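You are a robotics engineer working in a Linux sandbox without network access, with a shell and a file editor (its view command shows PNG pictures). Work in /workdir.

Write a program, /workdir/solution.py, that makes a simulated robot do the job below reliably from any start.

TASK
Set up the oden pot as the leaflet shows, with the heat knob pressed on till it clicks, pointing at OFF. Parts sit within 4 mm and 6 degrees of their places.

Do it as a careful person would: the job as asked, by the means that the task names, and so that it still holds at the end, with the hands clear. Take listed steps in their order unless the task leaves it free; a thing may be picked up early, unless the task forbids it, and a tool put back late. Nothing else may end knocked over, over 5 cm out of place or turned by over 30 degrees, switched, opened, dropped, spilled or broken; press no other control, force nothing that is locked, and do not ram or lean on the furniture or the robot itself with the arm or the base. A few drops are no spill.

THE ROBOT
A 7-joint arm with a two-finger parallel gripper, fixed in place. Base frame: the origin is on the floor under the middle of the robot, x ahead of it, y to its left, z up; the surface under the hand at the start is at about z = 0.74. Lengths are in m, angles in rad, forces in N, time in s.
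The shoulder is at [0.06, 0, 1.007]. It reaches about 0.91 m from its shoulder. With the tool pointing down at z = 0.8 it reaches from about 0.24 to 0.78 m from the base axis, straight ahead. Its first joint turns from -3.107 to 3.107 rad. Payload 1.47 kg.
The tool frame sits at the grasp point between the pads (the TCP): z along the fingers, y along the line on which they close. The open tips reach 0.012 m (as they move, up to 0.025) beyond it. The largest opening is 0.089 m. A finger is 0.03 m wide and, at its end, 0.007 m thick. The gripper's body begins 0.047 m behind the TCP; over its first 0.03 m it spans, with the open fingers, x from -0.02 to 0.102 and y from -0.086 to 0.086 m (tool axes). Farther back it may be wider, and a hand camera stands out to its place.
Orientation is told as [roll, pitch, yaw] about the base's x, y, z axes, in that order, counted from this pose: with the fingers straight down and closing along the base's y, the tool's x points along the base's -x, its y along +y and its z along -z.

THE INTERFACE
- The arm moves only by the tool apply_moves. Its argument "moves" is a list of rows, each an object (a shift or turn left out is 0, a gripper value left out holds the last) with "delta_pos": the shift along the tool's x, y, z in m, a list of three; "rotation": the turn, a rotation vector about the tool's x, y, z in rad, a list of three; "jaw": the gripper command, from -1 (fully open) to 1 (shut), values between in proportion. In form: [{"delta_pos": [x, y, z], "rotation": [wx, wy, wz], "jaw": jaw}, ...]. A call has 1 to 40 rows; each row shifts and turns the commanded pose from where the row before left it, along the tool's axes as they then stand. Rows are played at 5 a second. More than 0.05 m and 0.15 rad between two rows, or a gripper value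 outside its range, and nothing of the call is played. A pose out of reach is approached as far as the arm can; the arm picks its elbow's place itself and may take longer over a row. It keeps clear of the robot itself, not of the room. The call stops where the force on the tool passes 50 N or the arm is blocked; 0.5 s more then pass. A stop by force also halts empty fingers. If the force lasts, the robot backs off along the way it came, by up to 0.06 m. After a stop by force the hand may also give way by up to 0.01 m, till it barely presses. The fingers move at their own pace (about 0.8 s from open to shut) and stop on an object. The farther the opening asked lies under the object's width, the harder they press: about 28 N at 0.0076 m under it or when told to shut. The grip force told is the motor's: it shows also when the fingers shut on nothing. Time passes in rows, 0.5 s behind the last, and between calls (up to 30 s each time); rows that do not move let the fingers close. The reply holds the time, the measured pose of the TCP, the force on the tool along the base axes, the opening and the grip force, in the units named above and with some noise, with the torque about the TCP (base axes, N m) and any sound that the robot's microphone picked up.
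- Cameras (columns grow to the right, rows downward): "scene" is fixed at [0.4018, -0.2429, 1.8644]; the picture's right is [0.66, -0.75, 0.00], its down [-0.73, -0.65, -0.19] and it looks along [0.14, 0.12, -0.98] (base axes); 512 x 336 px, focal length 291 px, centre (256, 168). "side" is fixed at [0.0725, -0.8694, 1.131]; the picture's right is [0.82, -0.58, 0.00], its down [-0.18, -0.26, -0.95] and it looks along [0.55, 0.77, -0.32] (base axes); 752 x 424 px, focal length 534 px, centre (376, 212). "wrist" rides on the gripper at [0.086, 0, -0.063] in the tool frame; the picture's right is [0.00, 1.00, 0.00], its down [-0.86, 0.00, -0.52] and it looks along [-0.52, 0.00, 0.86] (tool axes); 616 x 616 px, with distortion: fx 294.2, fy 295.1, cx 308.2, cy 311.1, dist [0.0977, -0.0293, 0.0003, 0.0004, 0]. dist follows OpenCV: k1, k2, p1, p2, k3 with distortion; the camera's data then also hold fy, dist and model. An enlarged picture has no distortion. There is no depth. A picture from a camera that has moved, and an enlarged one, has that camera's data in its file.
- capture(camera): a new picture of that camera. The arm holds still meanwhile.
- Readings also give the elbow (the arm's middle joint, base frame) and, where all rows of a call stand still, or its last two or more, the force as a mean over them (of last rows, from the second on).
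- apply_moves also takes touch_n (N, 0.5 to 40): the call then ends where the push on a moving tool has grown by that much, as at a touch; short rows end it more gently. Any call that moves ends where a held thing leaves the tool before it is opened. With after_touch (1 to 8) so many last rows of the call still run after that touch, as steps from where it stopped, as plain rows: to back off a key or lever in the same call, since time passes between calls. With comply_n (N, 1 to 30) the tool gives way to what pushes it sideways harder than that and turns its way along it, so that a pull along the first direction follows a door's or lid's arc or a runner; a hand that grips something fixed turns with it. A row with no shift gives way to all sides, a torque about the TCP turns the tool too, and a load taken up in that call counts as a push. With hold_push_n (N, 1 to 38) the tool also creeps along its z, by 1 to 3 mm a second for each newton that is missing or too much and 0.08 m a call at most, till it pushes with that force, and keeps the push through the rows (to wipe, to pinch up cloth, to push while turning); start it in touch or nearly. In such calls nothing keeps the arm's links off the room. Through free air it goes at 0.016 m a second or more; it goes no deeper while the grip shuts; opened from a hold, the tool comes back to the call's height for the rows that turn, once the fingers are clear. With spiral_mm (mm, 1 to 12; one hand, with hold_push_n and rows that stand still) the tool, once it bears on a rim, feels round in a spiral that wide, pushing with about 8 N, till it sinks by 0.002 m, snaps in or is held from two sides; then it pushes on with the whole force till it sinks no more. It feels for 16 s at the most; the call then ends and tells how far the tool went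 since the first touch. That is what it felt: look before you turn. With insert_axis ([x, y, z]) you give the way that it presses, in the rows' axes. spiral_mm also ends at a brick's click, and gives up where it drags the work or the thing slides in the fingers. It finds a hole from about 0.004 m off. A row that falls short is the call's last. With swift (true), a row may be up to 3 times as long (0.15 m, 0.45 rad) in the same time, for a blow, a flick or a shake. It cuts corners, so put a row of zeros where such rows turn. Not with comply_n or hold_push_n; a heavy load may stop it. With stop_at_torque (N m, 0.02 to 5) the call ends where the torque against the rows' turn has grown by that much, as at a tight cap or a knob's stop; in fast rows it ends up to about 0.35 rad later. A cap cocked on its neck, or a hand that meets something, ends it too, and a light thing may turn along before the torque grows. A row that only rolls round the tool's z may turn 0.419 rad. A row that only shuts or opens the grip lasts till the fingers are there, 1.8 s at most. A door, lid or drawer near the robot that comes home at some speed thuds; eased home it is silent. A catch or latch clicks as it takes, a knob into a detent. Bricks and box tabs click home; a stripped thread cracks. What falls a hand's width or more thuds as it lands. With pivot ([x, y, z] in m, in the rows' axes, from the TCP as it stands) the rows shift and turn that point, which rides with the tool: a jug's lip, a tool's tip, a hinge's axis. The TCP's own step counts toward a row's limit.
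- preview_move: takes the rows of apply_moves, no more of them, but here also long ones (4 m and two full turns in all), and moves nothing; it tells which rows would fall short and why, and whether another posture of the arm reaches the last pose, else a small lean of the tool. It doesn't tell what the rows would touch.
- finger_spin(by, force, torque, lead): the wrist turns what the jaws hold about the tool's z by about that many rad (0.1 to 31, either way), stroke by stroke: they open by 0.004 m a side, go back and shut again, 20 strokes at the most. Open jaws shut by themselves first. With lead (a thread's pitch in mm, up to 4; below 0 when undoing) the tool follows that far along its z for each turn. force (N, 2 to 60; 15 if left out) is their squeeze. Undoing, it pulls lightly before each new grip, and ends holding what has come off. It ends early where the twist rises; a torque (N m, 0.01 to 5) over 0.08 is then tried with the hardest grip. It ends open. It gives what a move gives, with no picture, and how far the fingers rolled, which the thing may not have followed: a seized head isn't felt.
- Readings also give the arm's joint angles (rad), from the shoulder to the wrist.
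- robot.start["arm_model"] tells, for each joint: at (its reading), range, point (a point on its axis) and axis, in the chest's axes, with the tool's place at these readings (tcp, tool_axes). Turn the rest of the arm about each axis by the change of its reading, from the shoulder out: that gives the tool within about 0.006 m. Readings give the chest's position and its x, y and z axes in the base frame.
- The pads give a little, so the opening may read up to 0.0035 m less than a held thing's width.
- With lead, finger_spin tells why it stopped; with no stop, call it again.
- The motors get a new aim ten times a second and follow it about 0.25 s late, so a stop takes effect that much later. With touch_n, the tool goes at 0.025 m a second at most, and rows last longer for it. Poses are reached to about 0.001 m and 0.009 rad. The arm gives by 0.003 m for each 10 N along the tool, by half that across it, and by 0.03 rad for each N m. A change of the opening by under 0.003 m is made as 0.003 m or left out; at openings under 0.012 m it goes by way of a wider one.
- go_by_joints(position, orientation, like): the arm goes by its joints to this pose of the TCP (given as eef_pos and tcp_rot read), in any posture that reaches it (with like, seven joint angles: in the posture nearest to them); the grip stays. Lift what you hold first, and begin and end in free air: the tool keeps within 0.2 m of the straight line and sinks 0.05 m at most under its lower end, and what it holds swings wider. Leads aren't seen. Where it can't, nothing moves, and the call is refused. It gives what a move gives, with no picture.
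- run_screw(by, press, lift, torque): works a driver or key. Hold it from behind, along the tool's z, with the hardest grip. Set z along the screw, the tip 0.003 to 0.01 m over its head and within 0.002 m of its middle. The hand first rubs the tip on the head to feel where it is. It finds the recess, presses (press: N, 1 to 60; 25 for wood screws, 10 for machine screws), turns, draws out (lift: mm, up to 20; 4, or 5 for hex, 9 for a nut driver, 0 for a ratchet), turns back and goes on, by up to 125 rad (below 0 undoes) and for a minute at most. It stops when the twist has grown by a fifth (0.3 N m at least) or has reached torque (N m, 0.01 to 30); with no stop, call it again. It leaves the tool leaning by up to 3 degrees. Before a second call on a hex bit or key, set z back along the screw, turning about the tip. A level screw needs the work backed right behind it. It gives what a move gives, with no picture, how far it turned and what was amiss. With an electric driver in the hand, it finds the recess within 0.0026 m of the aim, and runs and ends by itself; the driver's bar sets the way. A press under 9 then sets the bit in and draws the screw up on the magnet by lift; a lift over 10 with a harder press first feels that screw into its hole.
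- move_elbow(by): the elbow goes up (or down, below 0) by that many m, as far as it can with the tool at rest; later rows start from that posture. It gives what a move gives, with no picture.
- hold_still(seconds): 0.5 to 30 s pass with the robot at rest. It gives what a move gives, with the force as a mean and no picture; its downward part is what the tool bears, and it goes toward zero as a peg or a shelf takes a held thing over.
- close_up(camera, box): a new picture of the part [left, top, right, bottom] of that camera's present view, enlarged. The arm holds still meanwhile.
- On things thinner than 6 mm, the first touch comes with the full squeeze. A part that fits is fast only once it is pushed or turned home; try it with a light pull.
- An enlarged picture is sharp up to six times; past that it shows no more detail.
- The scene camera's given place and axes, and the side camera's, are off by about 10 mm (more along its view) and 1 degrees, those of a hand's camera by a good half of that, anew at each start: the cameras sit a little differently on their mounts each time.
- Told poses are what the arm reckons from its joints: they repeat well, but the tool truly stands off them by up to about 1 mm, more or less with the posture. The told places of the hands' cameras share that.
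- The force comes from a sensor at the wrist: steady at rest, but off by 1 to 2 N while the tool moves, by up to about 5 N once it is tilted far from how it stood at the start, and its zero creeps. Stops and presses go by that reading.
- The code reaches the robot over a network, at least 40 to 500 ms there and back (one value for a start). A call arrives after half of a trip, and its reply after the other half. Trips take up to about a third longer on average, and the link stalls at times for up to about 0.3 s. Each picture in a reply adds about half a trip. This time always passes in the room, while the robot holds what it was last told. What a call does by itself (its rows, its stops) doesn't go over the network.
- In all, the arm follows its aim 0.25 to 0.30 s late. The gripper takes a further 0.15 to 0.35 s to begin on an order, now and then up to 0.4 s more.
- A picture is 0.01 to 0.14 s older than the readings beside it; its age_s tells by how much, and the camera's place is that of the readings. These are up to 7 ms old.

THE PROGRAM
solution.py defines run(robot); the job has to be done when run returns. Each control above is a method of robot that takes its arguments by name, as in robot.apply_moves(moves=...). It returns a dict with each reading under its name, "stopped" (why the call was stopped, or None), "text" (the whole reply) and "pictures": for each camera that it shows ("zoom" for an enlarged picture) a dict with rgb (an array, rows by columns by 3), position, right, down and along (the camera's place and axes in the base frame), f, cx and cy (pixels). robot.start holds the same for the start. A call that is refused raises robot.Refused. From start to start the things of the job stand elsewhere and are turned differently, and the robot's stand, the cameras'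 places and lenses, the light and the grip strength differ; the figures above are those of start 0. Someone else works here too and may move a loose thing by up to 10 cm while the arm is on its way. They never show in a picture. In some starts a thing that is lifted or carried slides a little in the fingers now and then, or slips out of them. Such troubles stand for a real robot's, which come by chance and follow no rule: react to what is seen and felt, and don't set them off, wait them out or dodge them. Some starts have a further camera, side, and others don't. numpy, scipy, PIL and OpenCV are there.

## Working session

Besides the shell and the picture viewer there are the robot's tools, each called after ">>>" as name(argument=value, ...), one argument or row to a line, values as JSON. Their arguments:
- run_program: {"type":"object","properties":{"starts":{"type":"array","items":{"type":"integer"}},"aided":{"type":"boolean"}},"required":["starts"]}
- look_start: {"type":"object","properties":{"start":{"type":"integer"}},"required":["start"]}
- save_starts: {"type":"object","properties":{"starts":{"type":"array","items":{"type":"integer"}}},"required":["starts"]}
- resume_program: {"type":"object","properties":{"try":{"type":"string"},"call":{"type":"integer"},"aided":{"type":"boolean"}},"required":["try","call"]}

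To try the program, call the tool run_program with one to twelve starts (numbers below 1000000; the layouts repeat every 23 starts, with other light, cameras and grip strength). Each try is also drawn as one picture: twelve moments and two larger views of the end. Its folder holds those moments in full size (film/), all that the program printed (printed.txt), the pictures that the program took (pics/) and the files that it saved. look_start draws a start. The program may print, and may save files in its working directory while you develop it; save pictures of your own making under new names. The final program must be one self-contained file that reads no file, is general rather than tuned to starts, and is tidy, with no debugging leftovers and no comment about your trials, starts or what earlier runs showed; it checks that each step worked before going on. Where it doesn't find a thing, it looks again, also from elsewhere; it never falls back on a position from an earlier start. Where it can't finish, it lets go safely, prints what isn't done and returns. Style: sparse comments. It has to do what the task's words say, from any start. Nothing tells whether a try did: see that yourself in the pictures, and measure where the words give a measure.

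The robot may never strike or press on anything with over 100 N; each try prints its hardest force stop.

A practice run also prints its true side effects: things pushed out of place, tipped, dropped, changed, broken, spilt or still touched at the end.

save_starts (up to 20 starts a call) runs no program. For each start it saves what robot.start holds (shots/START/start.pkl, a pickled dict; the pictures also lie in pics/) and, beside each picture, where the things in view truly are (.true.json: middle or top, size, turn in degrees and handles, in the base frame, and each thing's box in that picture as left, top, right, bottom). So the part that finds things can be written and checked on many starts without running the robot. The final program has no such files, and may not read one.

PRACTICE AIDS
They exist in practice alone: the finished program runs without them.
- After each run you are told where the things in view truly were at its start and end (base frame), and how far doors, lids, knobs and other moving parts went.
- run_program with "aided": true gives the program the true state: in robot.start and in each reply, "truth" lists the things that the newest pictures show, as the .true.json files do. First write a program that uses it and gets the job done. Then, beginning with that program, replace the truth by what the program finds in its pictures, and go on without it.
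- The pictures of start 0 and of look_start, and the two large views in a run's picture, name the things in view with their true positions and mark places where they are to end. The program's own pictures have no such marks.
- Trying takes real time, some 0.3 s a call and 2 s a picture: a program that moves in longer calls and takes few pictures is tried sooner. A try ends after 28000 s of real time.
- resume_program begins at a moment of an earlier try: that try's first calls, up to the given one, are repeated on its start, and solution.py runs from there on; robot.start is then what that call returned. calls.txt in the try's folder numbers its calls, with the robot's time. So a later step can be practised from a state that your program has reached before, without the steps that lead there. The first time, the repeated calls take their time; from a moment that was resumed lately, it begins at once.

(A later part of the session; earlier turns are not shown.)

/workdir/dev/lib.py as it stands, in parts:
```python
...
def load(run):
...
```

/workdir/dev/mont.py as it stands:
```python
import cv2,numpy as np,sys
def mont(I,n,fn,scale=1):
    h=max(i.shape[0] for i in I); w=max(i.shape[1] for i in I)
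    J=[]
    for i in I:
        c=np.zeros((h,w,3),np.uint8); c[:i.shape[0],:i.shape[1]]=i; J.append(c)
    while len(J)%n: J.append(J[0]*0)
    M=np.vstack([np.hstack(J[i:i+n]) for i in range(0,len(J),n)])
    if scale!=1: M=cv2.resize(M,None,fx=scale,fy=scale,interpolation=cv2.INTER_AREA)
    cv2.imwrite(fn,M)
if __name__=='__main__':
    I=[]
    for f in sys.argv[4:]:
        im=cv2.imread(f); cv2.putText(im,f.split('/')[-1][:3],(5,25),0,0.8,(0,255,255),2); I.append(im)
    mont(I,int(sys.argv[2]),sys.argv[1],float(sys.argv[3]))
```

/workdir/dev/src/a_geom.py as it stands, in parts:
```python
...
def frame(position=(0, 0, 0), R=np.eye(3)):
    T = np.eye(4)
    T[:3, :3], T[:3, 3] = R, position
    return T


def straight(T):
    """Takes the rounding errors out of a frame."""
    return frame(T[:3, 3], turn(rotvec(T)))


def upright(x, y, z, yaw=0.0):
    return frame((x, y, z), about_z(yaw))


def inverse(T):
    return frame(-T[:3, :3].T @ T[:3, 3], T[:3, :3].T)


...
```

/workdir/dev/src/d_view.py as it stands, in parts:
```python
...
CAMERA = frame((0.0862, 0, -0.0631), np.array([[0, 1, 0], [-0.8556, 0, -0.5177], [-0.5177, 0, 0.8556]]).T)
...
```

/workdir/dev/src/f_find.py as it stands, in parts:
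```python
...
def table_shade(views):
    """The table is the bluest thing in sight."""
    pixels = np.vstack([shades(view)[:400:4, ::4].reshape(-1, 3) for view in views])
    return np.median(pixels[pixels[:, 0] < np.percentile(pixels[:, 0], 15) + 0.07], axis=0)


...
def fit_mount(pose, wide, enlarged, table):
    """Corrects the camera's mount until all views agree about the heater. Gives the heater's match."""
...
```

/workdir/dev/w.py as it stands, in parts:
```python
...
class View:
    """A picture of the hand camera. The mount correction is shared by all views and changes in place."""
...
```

View /workdir/runs/050_start351/film.png

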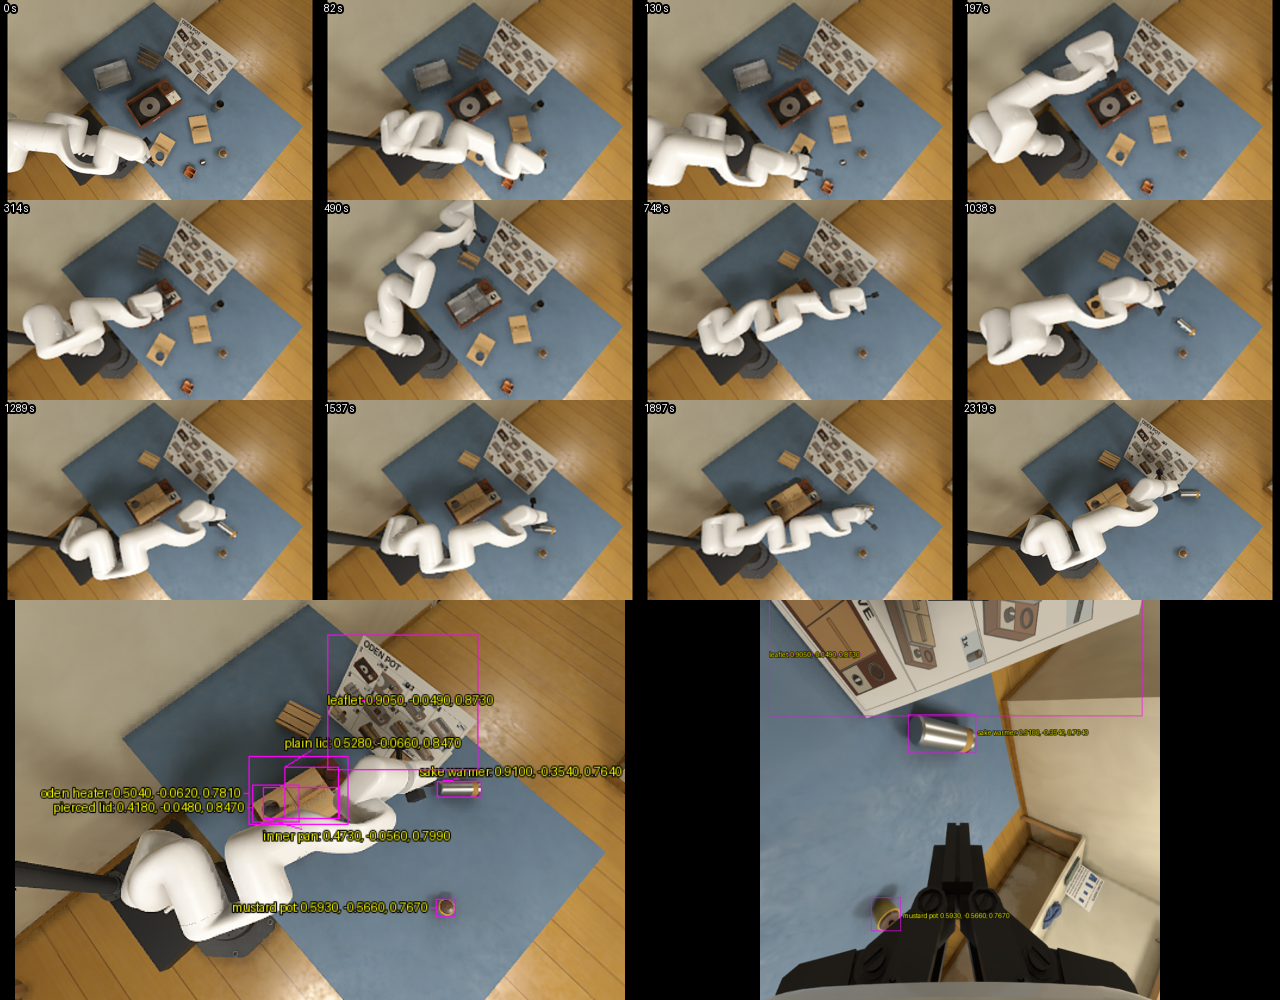

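```bash
cd /workdir/dev; cat > t62.py <<'E'
from lib import *
np.set_printoptions(precision=3,suppress=True,linewidth=200)
d='/workdir/runs/050_start351'
C=[l.split() for l in open(d+'/calls.txt')]; PC=[c for c in C if c[3] in('capture','close_up')]
F=sorted([f for f in glob.glob(d+'/pics/*.png') if not os.path.basename(f).startswith('000')],key=lambda f:int(os.path.basename(f).split('_')[0]))
assert len(F)==len(PC),(len(F),len(PC))
mount=np.zeros(6)
def V(i):
    p=json.load(open(F[i][:-3]+'json')); p['rgb']=cv2.imread(F[i])[:,:,::-1].copy()
    T=frame(p['position'],Rotation.from_matrix(np.array([p['right'],p['down'],p['along']]).T).as_matrix())@inverse(CAMERA)
    return View(p,mount,straight(T),.089)
if __name__=='__main__':
    shade=table_shade([V(i) for i in range(3)])
    f=fit_mount(upright(.504,-.062,.74,np.radians(-9)),[V(i) for i in range(3,15,2)],[V(i) for i in range(4,15,2)],shade); print(f,mount)
    pickle.dump(dict(mount=mount,shade=shade,heater=f.pose),open('r351.pkl','wb'))
    print(' '.join('%d:%s/%.0f%s'%(i,c[0],float(c[1]),c[3][1]) for i,c in enumerate(PC) if 850<float(c[1])<1400))
E
python t62.py
```

```text
Match(score=6, quality=np.float64(0.9553099471407976), pose=array([[ 0.988,  0.157,  0.   ,  0.502],
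       [-0.157,  0.988,  0.   , -0.061],
       [-0.   , -0.   ,  1.   ,  0.74 ],
       [ 0.   ,  0.   ,  0.   ,  1.   ]])) [ 0.001  0.005  0.001 -0.002  0.006 -0.   ]
131:495/869a 132:496/870l 133:499/876a 134:500/876l 135:504/884a 136:505/884l 137:520/940a 138:521/940l 139:525/948a 140:526/948l 141:529/954a 142:530/955l 143:543/1009a 144:544/1009l 145:548/1017a 146:549/1017l 147:552/1024a 148:553/1024l 149:558/1035a 150:562/1040a 151:565/1044a 152:571/1053a 153:574/1072a 154:575/1072l 155:578/1078a 156:579/1078l 157:582/1085a 158:583/1085l 159:587/1096a 160:590/1102a 161:594/1109a 162:597/1126a 163:598/1127l 164:601/1133a 165:602/1134l 166:605/1140a 167:606/1140l 168:612/1151a 169:616/1156a 170:620/1161a 171:624/1174a 172:625/1174l 173:628/1181a 174:629/1181l 175:632/1187a 176:633/1188l 177:648/1244a 178:649/1244l 179:652/1250a 180:653/1251l 181:656/1257a 182:657/1257l 183:670/1311a 184:671/1311l 185:674/1317a 186:675/1318l 187:678/1324a 188:679/1325l 189:691/1378a 190:692/1378l 191:696/1386a 192:697/1386l 193:701/1393a 194:702/1393l
```

```bash
cd /workdir; cmp solution.py dev/sol_050.py && echo same; wc -l solution.py; ls runs | tail -30; ls dev
```

```text
same
2033 solution.py
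048_start313
048_start314
048_start315
048_start316
048_start317
048_start318
049_start319
049_start320
049_start321
049_start322
049_start323
049_start324
049_start325
049_start326
049_start327
049_start328
049_start329
049_start330
050_start342
050_start343
050_start344
050_start345
050_start346
050_start347
050_start348
050_start349
050_start350
050_start351
050_start352
050_start353
D.pkl
a311.png
base0.py
base1.py
build.sh
cal14.pkl
cal2_14.pkl
cal_005_start21.pkl
cal_006_start14.pkl
cals.pkl
chk.py
e1.py
ed.py
ends.py
er.py
er2.py
final.py
i0.pkl
i1.pkl
lib.py
m.py
m2.py
m3.py
m4.py
m_heater.py
m_parts.py
mem.py
memlog.txt
mont.py
n.sh
o0.txt
o1.txt
off.py
panrows.pkl
par.sh
plantest.py
r351.pkl
rel.py
replay.py
resume.txt
sol_048.py
sol_049.py
sol_050.py
src
src_014
src_017
src_020
src_028
src_030
src_031
src_033
src_036
src_038
src_039
src_040
src_042
src_048
src_049
st.py
t1.py
t10.py
t11.py
t12.py
t13.py
t14.py
t15.py
t16.py
t17.py
t18.py
t19.py
t2.py
t20.py
t21.py
t22.py
t23.py
t24.py
t25.py
t26.py
t27.py
t28.py
t29.py
t3.py
t30.py
t31.py
t32.py
t33.py
t34.py
t35.py
t36.py
t37.py
t38.py
t39.py
t4.py
t40.py
t41.py
t42.py
t43.py
t44.py
t45.py
t46.py
t47.py
t48.py
t5.py
t50.py
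t51.py
t52.py
t53.py
t54.py
t55.py
t56.py
t57.py
t58.py
t59.py
t6.py
t60.py
t61.py
t62.py
t7.py
t8.py
t9.py
tr.py
tt.py
w.py
world0.pkl
world1.pkl
wrap.py
```

```bash
cd /workdir; cat dev/src/e_plan.py
```

```text
# ---------------------------------------------------------------- planning

class Relief:
    """The height of everything on the table, swollen by a margin."""
    CELL, ORIGIN, SHAPE = 0.002, np.array([-0.3, -1.0]), (1000, 750)

    def __init__(self, things, margin, floor=TABLE):
        self.heights = np.full(self.SHAPE, floor, np.float32)
        for pose, solid in [(thing.pose, solid) for thing in things for solid in thing.kind.solids]:
            corners, mask = apply(pose, solid.corners), np.zeros(self.SHAPE, np.uint8)
            cells = np.round((corners[:, :2] - self.ORIGIN) / self.CELL).astype(np.int32)
            cv2.fillConvexPoly(mask, cv2.convexHull(cells), 1)
            left, top, width, height = cv2.boundingRect(mask)
            window = np.s_[top:top + height, left:left + width]
            y, x = np.mgrid[window] * self.CELL + self.ORIGIN[::-1, None, None]
            roof = np.full(x.shape, corners[:, 2].max())
            for a, b, c, d in solid.planes @ inverse(pose):
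                if c > 0.3:
                    roof = np.minimum(roof, -(a * x + b * y + d) / c)
            self.heights[window] = np.maximum(self.heights[window], roof * mask[window])
        size = 2 * int(round(margin / self.CELL)) + 1
        self.heights = cv2.dilate(self.heights, cv2.getStructuringElement(cv2.MORPH_ELLIPSE, (size, size)))

    def under(self, points):
        cells = np.round((points[..., :2] - self.ORIGIN) / self.CELL).astype(int)
        cells = cells.clip(0, np.array(self.SHAPE[::-1]) - 1)
        return self.heights[cells[..., 1], cells[..., 0]]

    def gap(self, points):
        """The least height of the points over what lies under them."""
        return (points[..., 2] - self.under(points)).min(-1)


# hold: the thing's pose in the tool's frame; sag: how much lower than that it may hang.
Grasp = namedtuple('Grasp', 'cost grip tool hold sag', defaults=(0.0,))
Push = namedtuple('Push', 'shift first last drag')
SHUT = Grip(0, 0, None, 0, 0, 0)
SHUT_HAND = np.vstack([PALM] + [solid.skin(0.005) for solid in finger_solids(0)])


def grasp_in(grip, heading, tilt, roll):
    """The tool's pose in the frame of a grip; a tilt raises the camera's side."""
    flat, sign = about_z(heading), np.copysign(0.015, tilt)
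    R = flat @ turn([roll, 0, 0]) @ turn([0, -tilt, 0]) @ DOWN
    depth = grip.width / 125 * np.sin(tilt) ** 2 - np.cos(tilt) ** 2
    corner = np.array([grip.x, grip.y, grip.floor]) * MM + flat @ [sign * depth, 0.012 * roll, 0]
    return frame(corner + R @ [sign, 0, -tip_reach(grip.width * MM)], R)


def grasps(thing, rough):
    """Ways to take a thing, the most natural first."""
    kind, pose, found = thing.kind, thing.pose, []
    fallen, rolls = tilt_of(pose) > 0.2, [0.0]
    if kind in (LONG, SHORT) and tilt_of(pose) < 0.1:
        pose, rolls = upright(*pose[:3, 3], yaw_of(pose)), [0.0, 0.035, -0.035, 0.07, -0.07]
    for grip in kind.grips:
        base = pose @ kind.rolled(grip.side)
        pinch = grip.side % PI > 0
        if (grip.rough and not rough) or base[2, 2] < (0.93 if pinch else -0.5):
            continue
        tilts = np.array(range(5) if not rough else [0] if pinch else range(-16, 17) if fallen else range(11)) / 10
        if grip.across is not None:
            headings = grip.across + np.array([PI, -PI]) / 2
        elif tilt_of(base) > 0.2:
            headings = np.arctan2(base[2, 1], base[2, 0]) + np.add.outer([0, PI], np.arange(-3, 4) * 0.12).ravel()
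        else:
            headings = to_polar(base @ frame(R=DOWN))[1] - yaw_of(base) + np.arange(24) * PI / 12
        skews = np.linspace(-grip.slack, grip.slack, 7) if grip.slack else [0.0]
        pivot = frame(np.array([grip.x, grip.y, 0]) * MM)
        for heading, tilt, roll, skew in product(headings, tilts, rolls, skews):
            tool = base @ pivot @ frame(R=about_z(skew)) @ inverse(pivot) @ grasp_in(grip, heading, tilt, roll)
            hold = inverse(kind.rolled(grip.side) @ grasp_in(grip, heading, tilt, 0.0))
            x, y, z = apply(hold, kind.skin).T
            if tool[2, 2] > 0.05 or np.any((z < -0.043) & (x > -0.05) & (x < 0.11) & (abs(y) < 0.09)):
                continue
            swing = abs(to_polar(tool)[5])
            cost = abs(tilt) + np.arccos(-tool[2, 2].clip(-1, 1)) + 5 * abs(roll) + abs(skew) + abs(grip.x) / 60
            cost += abs(tool[2, 1]) * kind.round
            if swing < 2.7 and not any(np.allclose(hold, failed) for failed in thing.failed_holds):
                found.append(Grasp(cost + 0.03 * swing ** 3 + grip.rough, grip, tool, hold))
    return sorted(found, key=lambda grasp: grasp.cost)


def way_out(tool):
    """The direction in which open fingers leave what is between them."""
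    slope = tool[2, 1]
    return UP if abs(slope) < 0.09 else unit(UP - slope * tool[:3, 1]) if abs(slope) < 0.5 else -tool[:3, 2]


class Planner:
    """Checks hand poses against the things round one thing; patience bounds the work spent on that."""

    def __init__(self, arm, others, margin, patience):
        self.arm, self.fingers, self.patience = arm, {}, patience
        self.tight, self.roomy = Relief(others, margin), Relief(others, 0.01)

    def strain(self, tool, grip):
        """What it costs to have the hand at a pose, opening and closing; None where it cannot be there."""
        if grip not in self.fingers:
            self.fingers[grip] = np.vstack([solid.skin(0.005) for width in (grip.width, grip.opening)
                                            for solid in finger_solids(width * MM)])
        way = way_out(tool)
        path = [tool] if way is UP else [shifted(tool, *(way * back)) for back in (0, 0.017, 0.034, 0.05)]
        for T in path:
            if (T[2, 2] > 0.05 or self.roomy.gap(apply(T, PALM)) < 0.005
                    or self.tight.gap(apply(T, self.fingers[grip])) < 0.001):
                return None
        self.patience -= 1
        joints = self.arm.solve(tool) if self.patience > 0 else None
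        if joints is None or self.arm.solve(shifted(path[-1], z=0.015)) is None:
            return None
        if self.roomy.gap(self.arm.link_points(joints)) < 0.005 or self.arm.hemmed_in(joints):
            return None
        narrow = self.roomy.gap(apply(tool, self.fingers[grip])) < 0.001
        return 0.03 * abs(joints[6]) ** 3 + 4 * max(joints[3] - 2.7, 0) + 0.3 * narrow

    def transfer(self, thing, places, rough=False, limit=np.inf):
        """The best grasp and the given place that it can bring the thing to; limit bounds the taking's cost."""
        best, self.patience = (np.inf, None, None), self.patience - (30 if rough else 1)
        for grasp in grasps(thing, rough) if self.patience > 0 else []:
            if grasp.cost >= min(best[0], limit) or self.patience <= 0:
                break
            pick = self.strain(grasp.tool, grasp.grip)
            if pick is None or grasp.cost + pick >= limit:
                continue
            for place in places(grasp):
                put = self.strain(place @ inverse(grasp.hold), grasp.grip)
                if put is not None and grasp.cost + pick + put < best[0]:
                    best = (grasp.cost + pick + put, grasp, place)
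        return best[1:]

    def pushes(self, thing):
        """Ways to slide a thing along without meeting another."""
        skin = apply(inverse(thing.kind.middle), thing.kind.skin)
        points = apply(thing.pose @ thing.kind.middle, skin * np.maximum(1 - 0.005 / skin.max(0), 0))
        outline = Relief([thing], 0.006, floor=0)
        axis = thing.pose[:3, 2 if thing.kind.round else 0]
        least, found = min(self.tight.gap(points), 0) - 0.002, []
        plate = thing.kind in (LONG, SHORT) and abs(thing.pose[2, 1]) > 0.8
        for angle, length in product(np.arctan2(axis[1], axis[0]) + np.arange(8) * PI / 4, (0.02, 0.04, 0.07, 0.11)):
            way, aside = about_z(angle).T[:2]
            if self.tight.gap(points + along(0 * way, length * way, 0.004)[:, None]).min() > least:
                flats = [about_z(angle + twist) for twist in np.arange(4) * PI / 2]
                middle, shift = points.mean(0), length * way
                drags = (self.drag(middle + ahead * axis * np.sign(axis @ way), shift, turn(lean * aside) @ flat @ DOWN)
                         for lean, ahead, flat in product((0, 0.3, 0.6), (0, 0.03, 0.055), flats) if plate)
                shoves = (self.shove(thing, outline, middle + offset * aside, shift, flat) for offset, flat in product((0, 0.01, -0.01), flats))
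                fresh = (push for push in chain(drags, shoves) if push and not repeats(push, thing.past_pushes))
                found += islice(fresh, 1)
        return found

    def drag(self, spot, shift, R):
        """The fingertips bear on a plate and draw it along."""
        first = frame(spot - R[:, 2] * tip_reach(0), R)
        first = shifted(first, z=spot[2] + 0.0015 - apply(first, SHUT_HAND)[:, 2].min())
        if all(self.strain(shifted(first, *step), SHUT) is not None for step in along(0 * shift, shift, 0.02)):
            return Push(shift, first, shifted(first, *shift), True)
        return None

    def shove(self, thing, outline, spot, shift, flat):
        """The fingertips push from behind, as low as they can, along a line through a spot."""
        way = unit(shift)
        for lean in np.arange(0, 1.1, 0.2):
            R = from_polar(to_polar(frame(spot, flat @ DOWN)) - [0, 0, 0, 0, lean, 0])[:3, :3]
            first = frame(spot - R[:, 2] * tip_reach(0), R)
            first = shifted(first, z=TABLE - apply(first, SHUT_HAND)[:, 2].min())
            while outline.gap(apply(first, SHUT_HAND)) < 0:
                first = shifted(first, *(-0.003 * way))
            steps = along(0 * way, shift + 0.016 * way, 0.004)
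            first = shifted(first, z=0.0012 - self.tight.gap(apply(first, SHUT_HAND) + steps[:, None]).min())
            for step in steps[:5]:
                if thing.contains(apply(first, SHUT_HAND) + step, 0.001).any():
                    last = shifted(first, *(step + shift))
                    if all(self.strain(T, SHUT) is not None for T in (first, last)):
                        return Push(shift, first, last, False)
                    break
        return None


def repeats(push, past):
    return sum(unit(push.shift) @ unit(old.shift) > 0.9 and np.linalg.norm((push.first - old.first)[:3, 3]) < 0.015 for old in past) > 1


def variants(kind, pose):
    """The poses that count as the same for a thing of this kind."""
    return [pose @ frame(R=about_z(a)) for a in np.arange(0, 2 * PI - 0.01, kind.period or PI / 6)]
```

```bash
cd /workdir; cat dev/src/g_job.py
```

```text
# ---------------------------------------------------------------- the scene

SEARCH_ORDER = (HEATER, LEAFLET, PAN, PIERCED, PLAIN, STAND, LONG, SHORT, BASKET, WARMER, MUSTARD, KNOB)
THREE_SIDES = ((-1.5, 0.5, 0.0), (0.0, 0.2, 0.7), (1.5, 0.5, 0.0))  # heading, slant and lean


class Scene:
    """Knows where the things are, and moves the hand among them to look."""

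    def __init__(self, robot):
        self.robot, self.arm, self.mount = robot, Arm(robot), np.zeros(6)
        self.heater, self.leaflet, self.stand = Thing(HEATER), Thing(LEAFLET), Thing(STAND)
        self.parts = [Thing(kind) for kind in (KNOB, PAN, LONG, SHORT, SHORT, BASKET, PIERCED, PLAIN, WARMER, MUSTARD)]
        self.knob, self.pan, *self.dividers, self.basket = self.parts[:6]
        self.pierced, self.plain, self.warmer, self.mustard = self.parts[6:]
        self.things = [self.heater, self.leaflet, self.stand] + self.parts
        self.held, self.grasp, self.span, self.recheck, self.fences = None, None, 0.0, False, []
        self.shade, self.outline, self.spots = None, None, None

    def around(self, *left_out):
        return [thing for thing in self.things if thing.pose is not None and thing not in left_out]

    def relief(self, margin):
        """The heights to keep clear of; while a thing is missing, it may stand anywhere."""
        missing = [thing.kind.height for thing in self.parts if thing.pose is None]
        return Relief(self.around(self.held) + self.fences, margin, TABLE + max(missing, default=0))

    # ---- moving

    def hand_points(self):
        points = [PALM] + [solid.skin(0.012) for solid in finger_solids(self.arm.width)]
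        return np.vstack(points + ([apply(self.grasp.hold, self.held.kind.skin)] if self.held else []))

    def expect(self, stopped):
        """Makes sure that a move ran through, and that the hand still holds what it held."""
        if self.held:
            self.held.pose = self.arm.pose @ self.grasp.hold
            gone = 'left the tool' in (self.arm.reply['stopped'] or '')
            if gone or self.arm.width < 0.4 * self.grasp.grip.width * MM:
                back = (self.grasp.tool - self.arm.pose)[:2, 3]
                self.held.pose = shifted(self.held.pose, *(unit(back) * min(np.linalg.norm(back), 0.05)))
                self.held.lose()
                self.held, self.recheck = None, True
                raise Trouble('it slipped out of the fingers')
            if abs(self.arm.width - self.span) > 0.003:
                self.grasp, self.span = self.grasp._replace(sag=self.held.kind.height), self.arm.width
                raise Trouble('it has shifted in the fingers')
        if stopped:
            raise Trouble(stopped)

    def travel(self, goal):
        """Goes to a pose, with a second try if a joint comes to its end on the way."""
        if abs(self.arm.joints[2]) > (1.3 if self.held else 0.9):
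            self.unwind()
        if self.cross(goal):
            self.unwind()
            self.expect(self.cross(goal))

    def unwind(self):
        """Brings the elbow back up, with the hand high over the table."""
        high = from_polar([0.5, to_polar(self.arm.aim)[1] / 2, TABLE + 0.42, 0, 0, 0])
        self.cross(high)
        note('unwind %s' % self.arm.joints, self.heater, None)
        if self.arm.pose[2, 3] < TABLE + 0.25:
            if self.held:
                self.held.failed_holds.append(self.grasp.hold)
            raise Trouble('the arm could not unwind')
        self.arm.jump(high)
        self.expect(None)

    def cross(self, goal):
        """Rises, crosses over everything near the robot, and comes down on the goal. Tells if it fell short."""
        arm, relief, points = self.arm, self.relief(0.025), self.hand_points()
        start, end = to_polar(arm.aim), to_polar(goal)
        height, clearance = min(start[2], end[2]), 0.03 + self.grasp.sag if self.held else 0.018
        for _ in range(6):
            first, last = [state if state[2] >= height else to_polar(arm.within_reach(from_polar(np.r_[state[:2], height, state[3:]])))
                           for state in (start, end)]
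            middle = [first, last]
            if abs(first[1] - last[1]) > 0.25 or abs(first[5] - last[5]) > 0.6:
                middle[1:1] = [np.r_[0.6, state[1:3], state[3:5] / 2, state[5]] for state in (first, last) if state[0] > 0.63]
            gaps = [relief.gap(apply(T, points)) for T in [from_polar(first)] + spread(middle, 0.03)]
            for joints in [arm.solve(from_polar(state)) for state in middle]:
                gaps += [] if joints is None else [relief.gap(arm.link_points(joints))]
            if min(gaps) > clearance:
                break
            height += min(clearance + 0.003 - min(gaps), 0.1)
        pace = 0.032 if self.held else 0.046
        stopped = arm.play(spread([start] + middle, pace))
        if not stopped:
            self.expect(None)
            stopped = arm.play(spread([last, end], pace), touch_n=10) or arm.settle(goal)
        self.expect(None if stopped == FELL_SHORT else stopped)
        return stopped

    def viewpoint(self, point, distance, heading, slant=0.3, lean=0.0, side=0.0):
        """A free tool pose that has a point in view: slant is the line of sight's angle to the fingers."""
        relief, points = self.relief(0.025), self.hand_points()
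        azimuth = to_polar(frame(point, DOWN))[1]
        options = product((0, 0.05, 0.1, 0.16, 0.24), (0, 0.1, -0.1, 0.2, -0.2, 0.3, 0.45, 0.6, 0.75, 0.9), (1, 0.5, 0), (0, 0.25))
        options = sorted(options, key=lambda o: 8 * o[0] + abs(o[1] - lean) + abs(heading) * (1 - o[2]) + 2 * o[3])
        for more, outward, share, ahead in options:
            sight = unit(np.array([-np.tan(slant - ahead), np.tan(side), 1]))
            R = from_polar([0, azimuth, 0, 0, -outward, share * np.clip(heading, -2.3, 2.3)])[:3, :3]
            T = frame(point - R @ (CAMERA[:3, 3] + (distance + more) * sight), R)
            if 0.23 < to_polar(T)[0] < 0.7 + 0.08 * outward and relief.gap(apply(T, points)) > 0.025:
                joints = self.arm.solve(T)
                if joints is not None and 0.85 < joints[3] < 2.7 and joints[5] > 0.25:
                    return T
        raise Trouble('there is no place to look from')

    # ---- looking

    def capture(self):
        return View(self.robot.capture(camera='wrist')['pictures']['wrist'], self.mount, self.arm.pose, self.arm.width)

    def enlarge(self, view, thing):
        pixels = view.project(apply(thing.pose, thing.kind.skin))
        low, high = pixels.min(0).clip(0, view.size), pixels.max(0).clip(0, view.size)
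        half = np.clip((high - low).max() / 2 + 15, 60, view.size.min() / 2)
        middle = ((low + high) / 2).clip(half, view.size - half)
        reply = self.robot.close_up(camera='wrist', box=[int(v) for v in np.r_[middle - half, middle + half]])
        return View(reply['pictures']['zoom'], self.mount, view.tool, view.width)

    def look_at(self, thing, heading, slant=0.3, lean=0.0):
        """A wide and an enlarged view of a thing."""
        kind = thing.kind
        point = apply(thing.pose, [0, 0, kind.height * 0.8])
        self.travel(self.viewpoint(point, max(0.17, 2.1 * kind.radius), heading, slant, lean))
        view = self.capture()
        return [view, self.enlarge(view, thing)]

    def sweep(self, number):
        """Pictures of the whole table, from other places for each number."""
        views = []
        radius, height, lean, azimuths = ((0.5, 0.44, 0.45, (0.6, -0.1, -0.8)),
                                          (0.6, 0.38, 0.6, (-0.9, -0.45, 0.1, 0.5)),
                                          (0.4, 0.36, 0.3, (0.8, 0.25, -0.4, -1.0)))[number % 3]
        for azimuth in azimuths:
            T = from_polar([radius, azimuth, TABLE + height, 0, -lean, 0])
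            if self.shade is not None or views or not self.arm.jump(T):
                self.travel(T)
            views.append(self.capture())
        return views

    def map_table(self, views):
        """Finds the table's colour and outline."""
        self.shade = table_shade(views)
        x, y = np.meshgrid(np.arange(0.1, 1.2, 0.012), np.arange(-0.95, 0.95, 0.012))
        spots = np.c_[x.ravel(), y.ravel(), np.full(x.size, TABLE)]
        bare = np.any([view.clues(self.shade).besides([]).bareness(spots) > 0 for view in views], axis=0)
        bare = cv2.morphologyEx(bare.reshape(x.shape).astype(np.uint8), cv2.MORPH_OPEN, np.ones((5, 5))).ravel() > 0
        if bare.sum() < 500:
            raise Trouble('the table is not in sight')
        self.outline = cv2.convexHull(spots[bare, :2].astype(np.float32))
        self.spots = np.array([spot for spot in spots if self.inset(spot) > 0 and np.hypot(*spot[:2]) < 1.05])
        corners = cv2.boxPoints(cv2.minAreaRect(self.outline))
        for a, b in zip(corners, np.roll(corners, -1, 0)):
            out = (a + b) / 2 - corners.mean(0)
            if abs(out[1]) > abs(out[0]):
                self.fences.append(Thing(FENCE, upright(*(a + b) / 2, TABLE, np.arctan2(out[1], out[0]))))

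    def inset(self, spot):
        return cv2.pointPolygonTest(self.outline, (float(spot[0]), float(spot[1])), True)

    def unoccupied(self, others):
        """Which spots of the table lie clear of these things."""
        return Relief(others, 0.008).under(self.spots) < TABLE + 0.001

    def find(self, kind, views, others, step=0.008):
        """Seeks a thing that stands on the table, or a divider in the stand."""
        if kind in (LONG, SHORT):
            if self.stand.pose is None:
                return NOTHING
            steps = [[x, y * MM, 0.01, roll, 0, 0] for x in np.arange(-0.04, 0.041, 0.004) for _, y in SLOTS for roll in (-0.07, 0, 0.07)]
            poses = self.stand.pose @ nudges(np.array(steps))
            return match(kind, poses, views, others, self.shade, SLOTTED, step=0.003)
        yaws = np.arange(-0.9, 0.9, 0.06) if kind is LEAFLET else None
        poses = uprights(kind, self.spots[self.unoccupied(others)], yaws)
        return match(kind, poses, views, others, self.shade, step=step)

    def find_fallen(self, thing, views):
        """Seeks a thing in any pose: near where it was last, and wherever something unknown covers the table."""
        kind, others = thing.kind, self.around()
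        offsets = RANDOM.normal(size=(160000, 2)) * RANDOM.choice([0.03, 0.07, 0.14], (160000, 1))
        near = (thing.last @ kind.middle)[:2, 3] + offsets
        bareness = np.array([view.clues(self.shade).besides(others).bareness(self.spots) for view in views])
        odds = 1 + 200 * ((bareness.min(0) < 0) & (bareness.max(0) <= 0) & self.unoccupied(others))
        far = RANDOM.choice(self.spots, 80000, p=odds / odds.sum())[:, :2] + RANDOM.uniform(-0.008, 0.008, (80000, 2))
        spots = np.vstack([near, far])
        spots = spots[Relief([other for other in others if other is self.leaflet], 0).under(spots) < TABLE + 0.03]
        poses = tumbled(kind, spots, yaw_of(thing.last), Relief(others, 0.002))
        return match(kind, poses, views, others, self.shade, FREE, count=60)

    def find_rack(self, views):
        """Seeks the stand with all three dividers in it."""
        found = self.find(RACK, views, self.around(self.stand))
        note('find rack', self.stand, found)
        if found.score > 1 and found.quality > 0.5:
            self.stand.pose, self.stand.sure = found.pose, True
            for part, (_, y) in zip(self.dividers, SLOTS):
                part.pose, part.sure = found.pose @ frame((0, y * MM, 0.01), turn([-0.07, 0, 0])), True

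    def recognise(self, views):
        """Seeks all that is missing, the large things first."""
        for thing in sorted(self.things, key=lambda thing: SEARCH_ORDER.index(thing.kind)):
            if thing is self.stand and all(part.pose is None for part in self.dividers):
                self.find_rack(views)
            if thing.pose is None:
                found = self.find(thing.kind, views, self.around())
                note('find', thing, found)
                if thing in self.parts and thing.last is not None:
                    fallen = self.find_fallen(thing, views)
                    note('find fallen', thing, fallen)
                    if (fallen.score > 0.9 or fallen.merit() > 1.85) and fallen.merit() > found.merit() + 0.3:
                        found = fallen
                if found.score > 0.45 and found.quality > 0.3:
                    thing.pose, thing.sure = found.pose, found.score > 1.3

    def survey(self):
        views = self.sweep(0)
        self.map_table(views)
        for number in range(1, 5):
            found = self.find(HEATER, views[-4:], [], step=0.015)
            if found.score > 0:
                self.heater.pose = found.pose
                self.leaflet.pose = self.find(LEAFLET, views[-4:], [], step=0.015).pose
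                if self.calibrate():
                    break
            views = self.sweep(number)
        else:
            raise Trouble('the heater was not found')
        self.leaflet.lose()
        for number in (1, 2, None):
            self.recognise(views)
            if number is None or len(self.around()) == len(self.things):
                break
            views = self.sweep(number)

    def calibrate(self):
        """Looks at the heater from all round, to learn how the camera sits on the hand."""
        wide, enlarged, middle = [], [], apply(self.heater.pose, [0, 0, 0.06])
        for heading, distance, slant, side in ((-2.0, 0.3, 0.3, 0), (-1.0, 0.4, 0.1, 0.45), (0, 0.25, 0.55, 0),
                                               (0, 0.42, 0.3, -0.5), (1.0, 0.4, 0.0, 0), (2.0, 0.3, 0.3, 0)):
            self.travel(self.viewpoint(middle, distance, heading, slant, side=side))
            wide.append(self.capture())
            enlarged.append(self.enlarge(wide[-1], self.heater))
        found = fit_mount(self.heater.pose, wide, enlarged, self.shade)
        note('mount %s' % (self.mount / MM), self.heater, found)
        if found.quality < 0.7:
            self.mount[:] = 0
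            return False
        self.heater.pose = found.pose
        return True

    def square_heading(self, thing):
        """The heading nearest to outward from which a thing's long side lies across the picture."""
        return wrap(yaw_of(thing.pose) + PI / 2 - to_polar(upright(*thing.pose[:3, 3]) @ frame(R=DOWN))[1], PI)

    def refit(self, thing, views):
        """Takes up a small shift of a standing thing; tells the share of its edges that were seen."""
        pose, quality = polish(thing.kind, thing.pose, views, self.around(thing), LEVEL * [0.1, 0.1, 1, 1, 1, 0.03])
        note('refit', thing, Match(0, quality, pose))
        if quality > 0.4:
            thing.pose = pose
        return quality

    def move_pot(self, pose):
        """Takes a new pose for the heater, and the parts in it along."""
        change = pose @ inverse(self.heater.pose)
        for thing in [self.heater] + [part for part in self.parts if part.placed]:
< truncated lines 274-629 >
...val.pose
                raise Trouble('it has been moved')
        if quality < 0.3:
            raise Trouble('it is no longer there')
        tool, thing.pose = pose @ inverse(thing.pose) @ grasp.tool, pose
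        twist = wrap(yaw_of(tool @ inverse(grasp.tool))) * bool(kind.period)
        return frame(tool[:3, 3], about_z(twist) @ grasp.tool[:3, :3])

    def take(self, thing, grasp):
        """Closes the fingers on a thing."""
        arm, grip, tool, way = self.arm, grasp.grip, grasp.tool, way_out(grasp.tool)
        arm.set_opening(grip.opening * MM)
        top = apply(thing.pose, thing.kind.skin)[:, 2].max()
        tips = apply(tool, np.vstack([solid.corners for solid in finger_solids(arm.width)]))[:, 2].min()
        above = arm.within_reach(shifted(tool, *(way * (top - tips + 0.025 if way is UP else 0.05))))
        try:
            self.travel(above)
        except Trouble:
            thing.failed_holds.append(grasp.hold)
            raise
        if tilt_of(thing.pose) < 0.2:
            tool = self.confirm(thing, grasp)
            above = shifted(above, *(tool - grasp.tool)[:3, 3])
            arm.line(above)
        blocked = arm.line(shifted(tool, *(0.002 * way)), pace=0.01, touch_n=5)
        if not blocked and grip.side % PI:
            # A flat plate is taken with the fingertips just over what it lies on.
            arm.line(shifted(tool, z=-0.006), pace=0.004, touch_n=5)
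            rise = tip_reach(grip.width * MM) - tip_reach(arm.width) + 0.0005
            tool = frame(arm.pose[:3, 3] + rise * UP, tool[:3, :3])
        if not blocked:
            arm.settle(tool)
            if abs(arm.set_opening(0) - grip.width * MM) < max(0.002, 0.1 * grip.width * MM):
                self.held, self.grasp, self.span = thing, grasp._replace(sag=0.035 * (thing is self.pan)), arm.width
                thing.searches = 0
                return
        thing.failed_holds.append(grasp.hold)
        arm.set_opening(grip.opening * MM)
        arm.line(above, pace=0.015)
        if len(thing.failed_holds) % 4 == 0:
            thing.lose()
        raise Trouble('the fingers met something on the way' if blocked else 'the fingers did not close on it')

    def pick(self, thing, grasp):
        self.take(thing, grasp)
        way = way_out(grasp.tool) if abs(grasp.tool[2, 1]) < 0.5 else UP
        self.expect(self.arm.line(shifted(self.arm.aim, *(0.015 * way)), pace=0.006))

    def check_hold(self, view):
        """Measures how the thing lies in the fingers, where that can be told."""
        thing, tool, hold = self.held, view.tool, self.grasp.hold
        if thing is self.pan:
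            # Once it has slid, the pan's weight pries the fingers apart; their opening tells how far it leans.
            lean = np.sign(hold[1, 3]) * 117 * (view.width - 0.003) * (view.width > 0.0035)
            pivot = frame((0, 0, 0.018))
            hold = pivot @ frame(R=turn([lean - np.arctan2(hold[1, 2], -hold[2, 2]), 0, 0])) @ inverse(pivot) @ hold
            note('lean %.1f' % np.degrees(lean), thing, Match(0, 0, tool @ hold))
        elif thing.kind not in HUNG:
            freedom, before = (tool @ PAD, np.array([0.002, 0.0005, 0.004, 0.004, 0.05, 0.01])), tool @ hold
            spans = (0.003, 0.002, 0.0012, 0.0008, 0.0005)
            fits = [(*fit(thing.kind, shifted(before, z=-drop), [view], [], freedom, before, spans), drop)
                    for drop in (0, 0.003, 0.006, 0.01, 0.014)]
            pose, quality, _ = max(fits, key=lambda found: found[1] - 3 * found[2])
            note('hold', thing, Match(0, quality, pose))
            if quality > 0.45:
                hold = inverse(tool) @ pose
        thing.pose, self.grasp = tool @ hold, self.grasp._replace(hold=hold)

    def over(self, thing, place):
        """The tool pose that holds a thing just clear above a place."""
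        lift = 0.022 + self.grasp.sag - Relief(self.around(thing), 0.01).gap(apply(place, thing.kind.skin))
        return shifted(place @ inverse(self.grasp.hold), z=lift)

    def put(self, thing, place):
        """Sets the held thing in its own place; tells whether it went in."""
        for _ in range(1 if thing in self.dividers else 2):
            self.travel(self.over(thing, place))
            view = self.capture()
            self.check_hold(view)
            # The pan may hide all of the heater.
            if not self.follow_pot([view]) and thing is not self.pan:
                self.find_pot()
                self.travel(self.over(thing, self.nearest_place(thing, place)))
            place = self.nearest_place(thing, place)
            self.expect(self.arm.settle(self.over(thing, place)))
            if self.seat(thing, place):
                self.let_go()
                return True
        self.grasp, self.recheck = self.grasp._replace(sag=thing.kind.radius / 2), True
        return False

    def put_aside(self, thing, place):
        self.travel(self.over(thing, place))
        self.check_hold(self.capture())
        self.expect(self.arm.settle(self.over(thing, place)))
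        self.lower(place @ inverse(self.grasp.hold), self.arm.feel())
        self.let_go()

    def lower(self, tool, rest, pace=0.008):
        """Lowers the held thing until something bears it.
        Tells how far the tool then is above a pose, and where on its foot the thing is borne."""
        arm, spot = self.arm, np.zeros(3)
        for touch in (3, 3, 3, 3, 3, 4, 5, 6, 7, 8):
            stopped = arm.line(shifted(tool, z=-0.004), pace=pace, touch_n=touch)
            self.expect(None)
            height = arm.pose[2, 3] - tool[2, 3]
            if not stopped or height < 0.0025:
                break
            self.expect(arm.line(shifted(arm.aim, z=-0.0015)))
            force, torque = arm.feel() - rest
            note('lower h %.1f f %s' % (height / MM, force), self.held, None)
            if force[2] > 1.5:
                lever = (np.cross(UP, torque) + (self.held.pose - arm.pose)[2, 3] * force) / force[2]
                spot = apply(inverse(self.held.pose), arm.pose[:3, 3] + lever)
                self.expect(arm.line(shifted(arm.aim, z=0.001)))
                break
        note('lowered h %.1f spot %s' % (height / MM, spot / MM), self.held, None)
        return height, spot

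    def seat(self, thing, place):
        """Lowers the held thing into a place. Where it catches on an edge, it feels for the way in."""
        arm, kind, tool, rest = self.arm, thing.kind, place @ inverse(self.grasp.hold), self.arm.feel()
        slack, size = 0.021 if kind in HUNG else 0.0035, np.maximum(kind.skin[:, :2].max(0), 0.05)
        rim = {LONG: 0.045, SHORT: 0.058, PAN: 0, PIERCED: 0, PLAIN: 0}.get(kind, np.inf)
        steps, spirals, last_way, last_height = 0, 0, np.zeros(3), 0
        while True:
            height, spot = self.lower(tool, rest, 0.0025 if steps else 0.008)
            if height < slack:
                return True
            axis = np.argmax(abs(spot[:2]) / size)
            way = -np.sign(spot[axis]) * place[:3, axis]
            onward = way @ last_way > -0.5 or height < last_height - 0.002
            if height > rim and abs(spot[axis]) > (0.45 if rim else 0.2) * size[axis] and onward and steps < 10:
                # One side rests on something; pressing would turn the thing in the fingers, or drag what is under it.
                steps, tool, last_way, last_height = steps + 1, shifted(tool, *(0.0012 * way)), way, height
                lift = 0.004 if kind in HUNG else 0.002
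                self.expect(arm.line(shifted(arm.aim, z=lift)) or arm.line(shifted(tool, z=height + lift)))
            elif spirals < 3 and thing is not self.pan:
                spirals += 1
                wedged = thing in self.dividers and height < rim
                arm.play([arm.aim] * 5, hold_push_n=14 if wedged else 6, spiral_mm=4, insert_axis=(-arm.aim[2, :3]).tolist())
                note('spiral %s %s' % ((arm.pose[:3, 3] - tool[:3, 3]) / MM, (arm.reply['stopped'] or '')[17:50]), thing, None)
                self.expect(None)
                arm.aim, tool = frame(arm.pose[:3, 3], tool[:3, :3]), shifted(tool, *(arm.pose - tool)[:2, 3])
                self.expect(arm.line(shifted(arm.aim, z=0.001)))
            else:
                return False

    def let_go(self):
        arm = self.arm
        arm.set_opening(max(self.grasp.grip.opening * MM, arm.width))
        self.held = None
        if way_out(arm.aim) is not UP:
            arm.line(shifted(arm.aim, *(0.05 * way_out(arm.aim))), pace=0.012)
        self.withdraw()

    def withdraw(self):
        arm = self.arm
        gap = Relief(self.around(), 0.01).gap(apply(arm.aim, self.hand_points()))
        arm.line(arm.within_reach(shifted(arm.aim, z=max(0.0, 0.012 - gap))), pace=0.015)

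    def true_up(self, thing):
        """Takes a part again where it sits, and moves it by what it is still off; a divider takes the pan along.
        Tells whether it is in its place."""
        guide = self.pan if thing in self.dividers else thing
        limit = 0.0017 if guide is not thing else 0.0009 if thing is self.pan else 0.0013
        shift, play = np.zeros(2), 0.001 * (guide is not thing)
        for _ in range(3):
            before, shift = shift, (self.place_of(guide) - guide.pose)[:2, 3] * (thing is not self.knob)
            twist = -yaw_of(self.misfit(guide))
            if np.hypot(np.linalg.norm(shift), twist * max(guide.kind.radius / 2, 0.04)) < limit:
                break
            grasp = self.planner(thing).transfer(thing, lambda _: [self.nearest_place(thing, thing.pose)])[0]
            if grasp is None:
                break
            note('true up %s %.1f' % (shift / MM, np.degrees(twist)), thing, None)
            self.take(thing, grasp)
            axis, play = frame(guide.pose[:3, 3]), play + 0.0006 * (np.linalg.norm(shift - before) < 0.0005)
            goal = shifted(axis, *(shift + play * unit(shift))) @ frame(R=about_z(twist)) @ inverse(axis) @ self.arm.aim
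            self.arm.line(goal, pace=0.001, **{'stop_at_torque': 0.3} if thing is self.knob else {})
            self.expect(None)
            self.let_go()
            if not self.sits(thing):
                return False
        return True

    def free_hand(self):
        """Sets down what the hand holds, and lifts the hand clear."""
        try:
            if self.held:
                for place in self.free_places(self.held, self.planner(self.held))(self.grasp):
                    self.put_aside(self.held, place)
        except (Trouble, self.robot.Refused) as trouble:
            print(f'setting down: {trouble}')
        try:
            if self.held:
                self.lower(shifted(self.arm.aim, z=TABLE - self.arm.aim[2, 3]), self.arm.feel())
                self.let_go()
            self.withdraw()
        except (Trouble, self.robot.Refused) as trouble:
            print(f'letting go: {trouble}')

    # ---- the knob

    def press_knob(self):
        """Presses the knob home with the shut fingertips, until it clicks."""
        arm = self.arm
        top = apply(self.place_of(self.knob), [0, 0, 0.0195])
        arm.set_opening(0)
        T = frame(top + [0, 0, tip_reach(0)], from_polar(to_polar(arm.aim) * [1, 1, 1, 0, 0, 1])[:3, :3])
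        self.travel(shifted(T, z=0.02))
        rest, push = arm.feel()[0], np.zeros(3)
        arm.line(shifted(T, z=-0.004), pace=0.005, touch_n=4)
        while not self.clicked() and push[2] < 46 and arm.aim[2, 3] > T[2, 3] - 0.025:
            step = np.r_[np.clip(push[:2] * 1e-4, -0.002, 0.002), -np.clip((47 - push[2]) * 2.5e-4, 0.0007, 0.004)]
            if arm.play([shifted(arm.aim, *step)] * 3):
                break
            push = np.array(arm.reply['force']) - rest
            note('press %s %s' % (push, (arm.pose[:3, 3] - T[:3, 3]) / MM), self.knob, None)
        arm.line(shifted(T, z=0.03), pace=0.008)

    def clicked(self):
        return any(word in sound for sound in self.arm.sounds for word in ('snap', 'click'))

    def fasten_knob(self):
        """Turns the knob to OFF while it is still loose, and presses it on. Tells whether it is fast."""
        for _ in range(2):
            if not self.clicked() and self.true_up(self.knob) and abs(yaw_of(self.misfit(self.knob))) < 0.06:
                self.press_knob()
                if not self.sits(self.knob):
                    return False
        return self.clicked() and self.in_place(self.knob)

    # ---- the steps

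    def advance(self, thing):
        """Brings a part one step nearer to its place; tells whether it is there."""
        self.study(thing)
        if not self.in_place(thing):
            if self.recheck:
                # What fell or caught may have shifted the parts that were already in.
                self.recheck = False
                self.inspect()
                if thing is not self.pending()[0]:
                    return False
            grasp, place, final = self.plan(thing)
            if self.make_room(thing) if grasp is None else len(thing.failed_holds) > 2 and self.push(thing):
                return False
            if grasp is None:
                thing.lose()
                thing.tries, thing.cramped = thing.tries + 4, True
                raise Trouble('the hand cannot get at it')
            note('%s %s %s -> %s' % ('final' if final else 'fetch', np.array(grasp.grip, float), to_polar(grasp.tool), to_polar(place @ inverse(grasp.hold))), thing, None)
            self.pick(thing, grasp)
            self.arm.sounds.clear()
            if not final:
                self.put_aside(thing, place)
                return False
            if not self.put(thing, place):
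                raise Trouble('it does not go in')
            if not self.sits(thing):
                return False
        return self.fasten_knob() if thing is self.knob else thing is self.mustard or self.true_up(thing)

    def set_up(self):
        self.survey()
        while self.pending():
            thing = self.pending()[0]
            thing.tries += 1
            if thing.tries > 20:
                raise Stuck(f'the {thing.kind.name} would not go into its place')
            try:
                thing.placed = self.advance(thing)
            except (Trouble, self.robot.Refused) as trouble:
                print(f'{thing.kind.name}, to be tried again: {trouble}')
                note(f'TROUBLE {trouble}', thing, None)
                self.free_hand()

    def pending(self):
        return [part for part in self.parts if not part.placed]


def run(robot):
    job = Job(robot)
    try:
        job.set_up()
    except Exception as reason:
        print(f'not done ({reason}):', ', '.join(part.kind.name for part in job.pending()))
        note('CRASH ' * (not isinstance(reason, (Trouble, Stuck))) + traceback.format_exc()[-900:], job.heater, None)
        job.free_hand()
    note('end', job.heater, job.capture() and None)
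```

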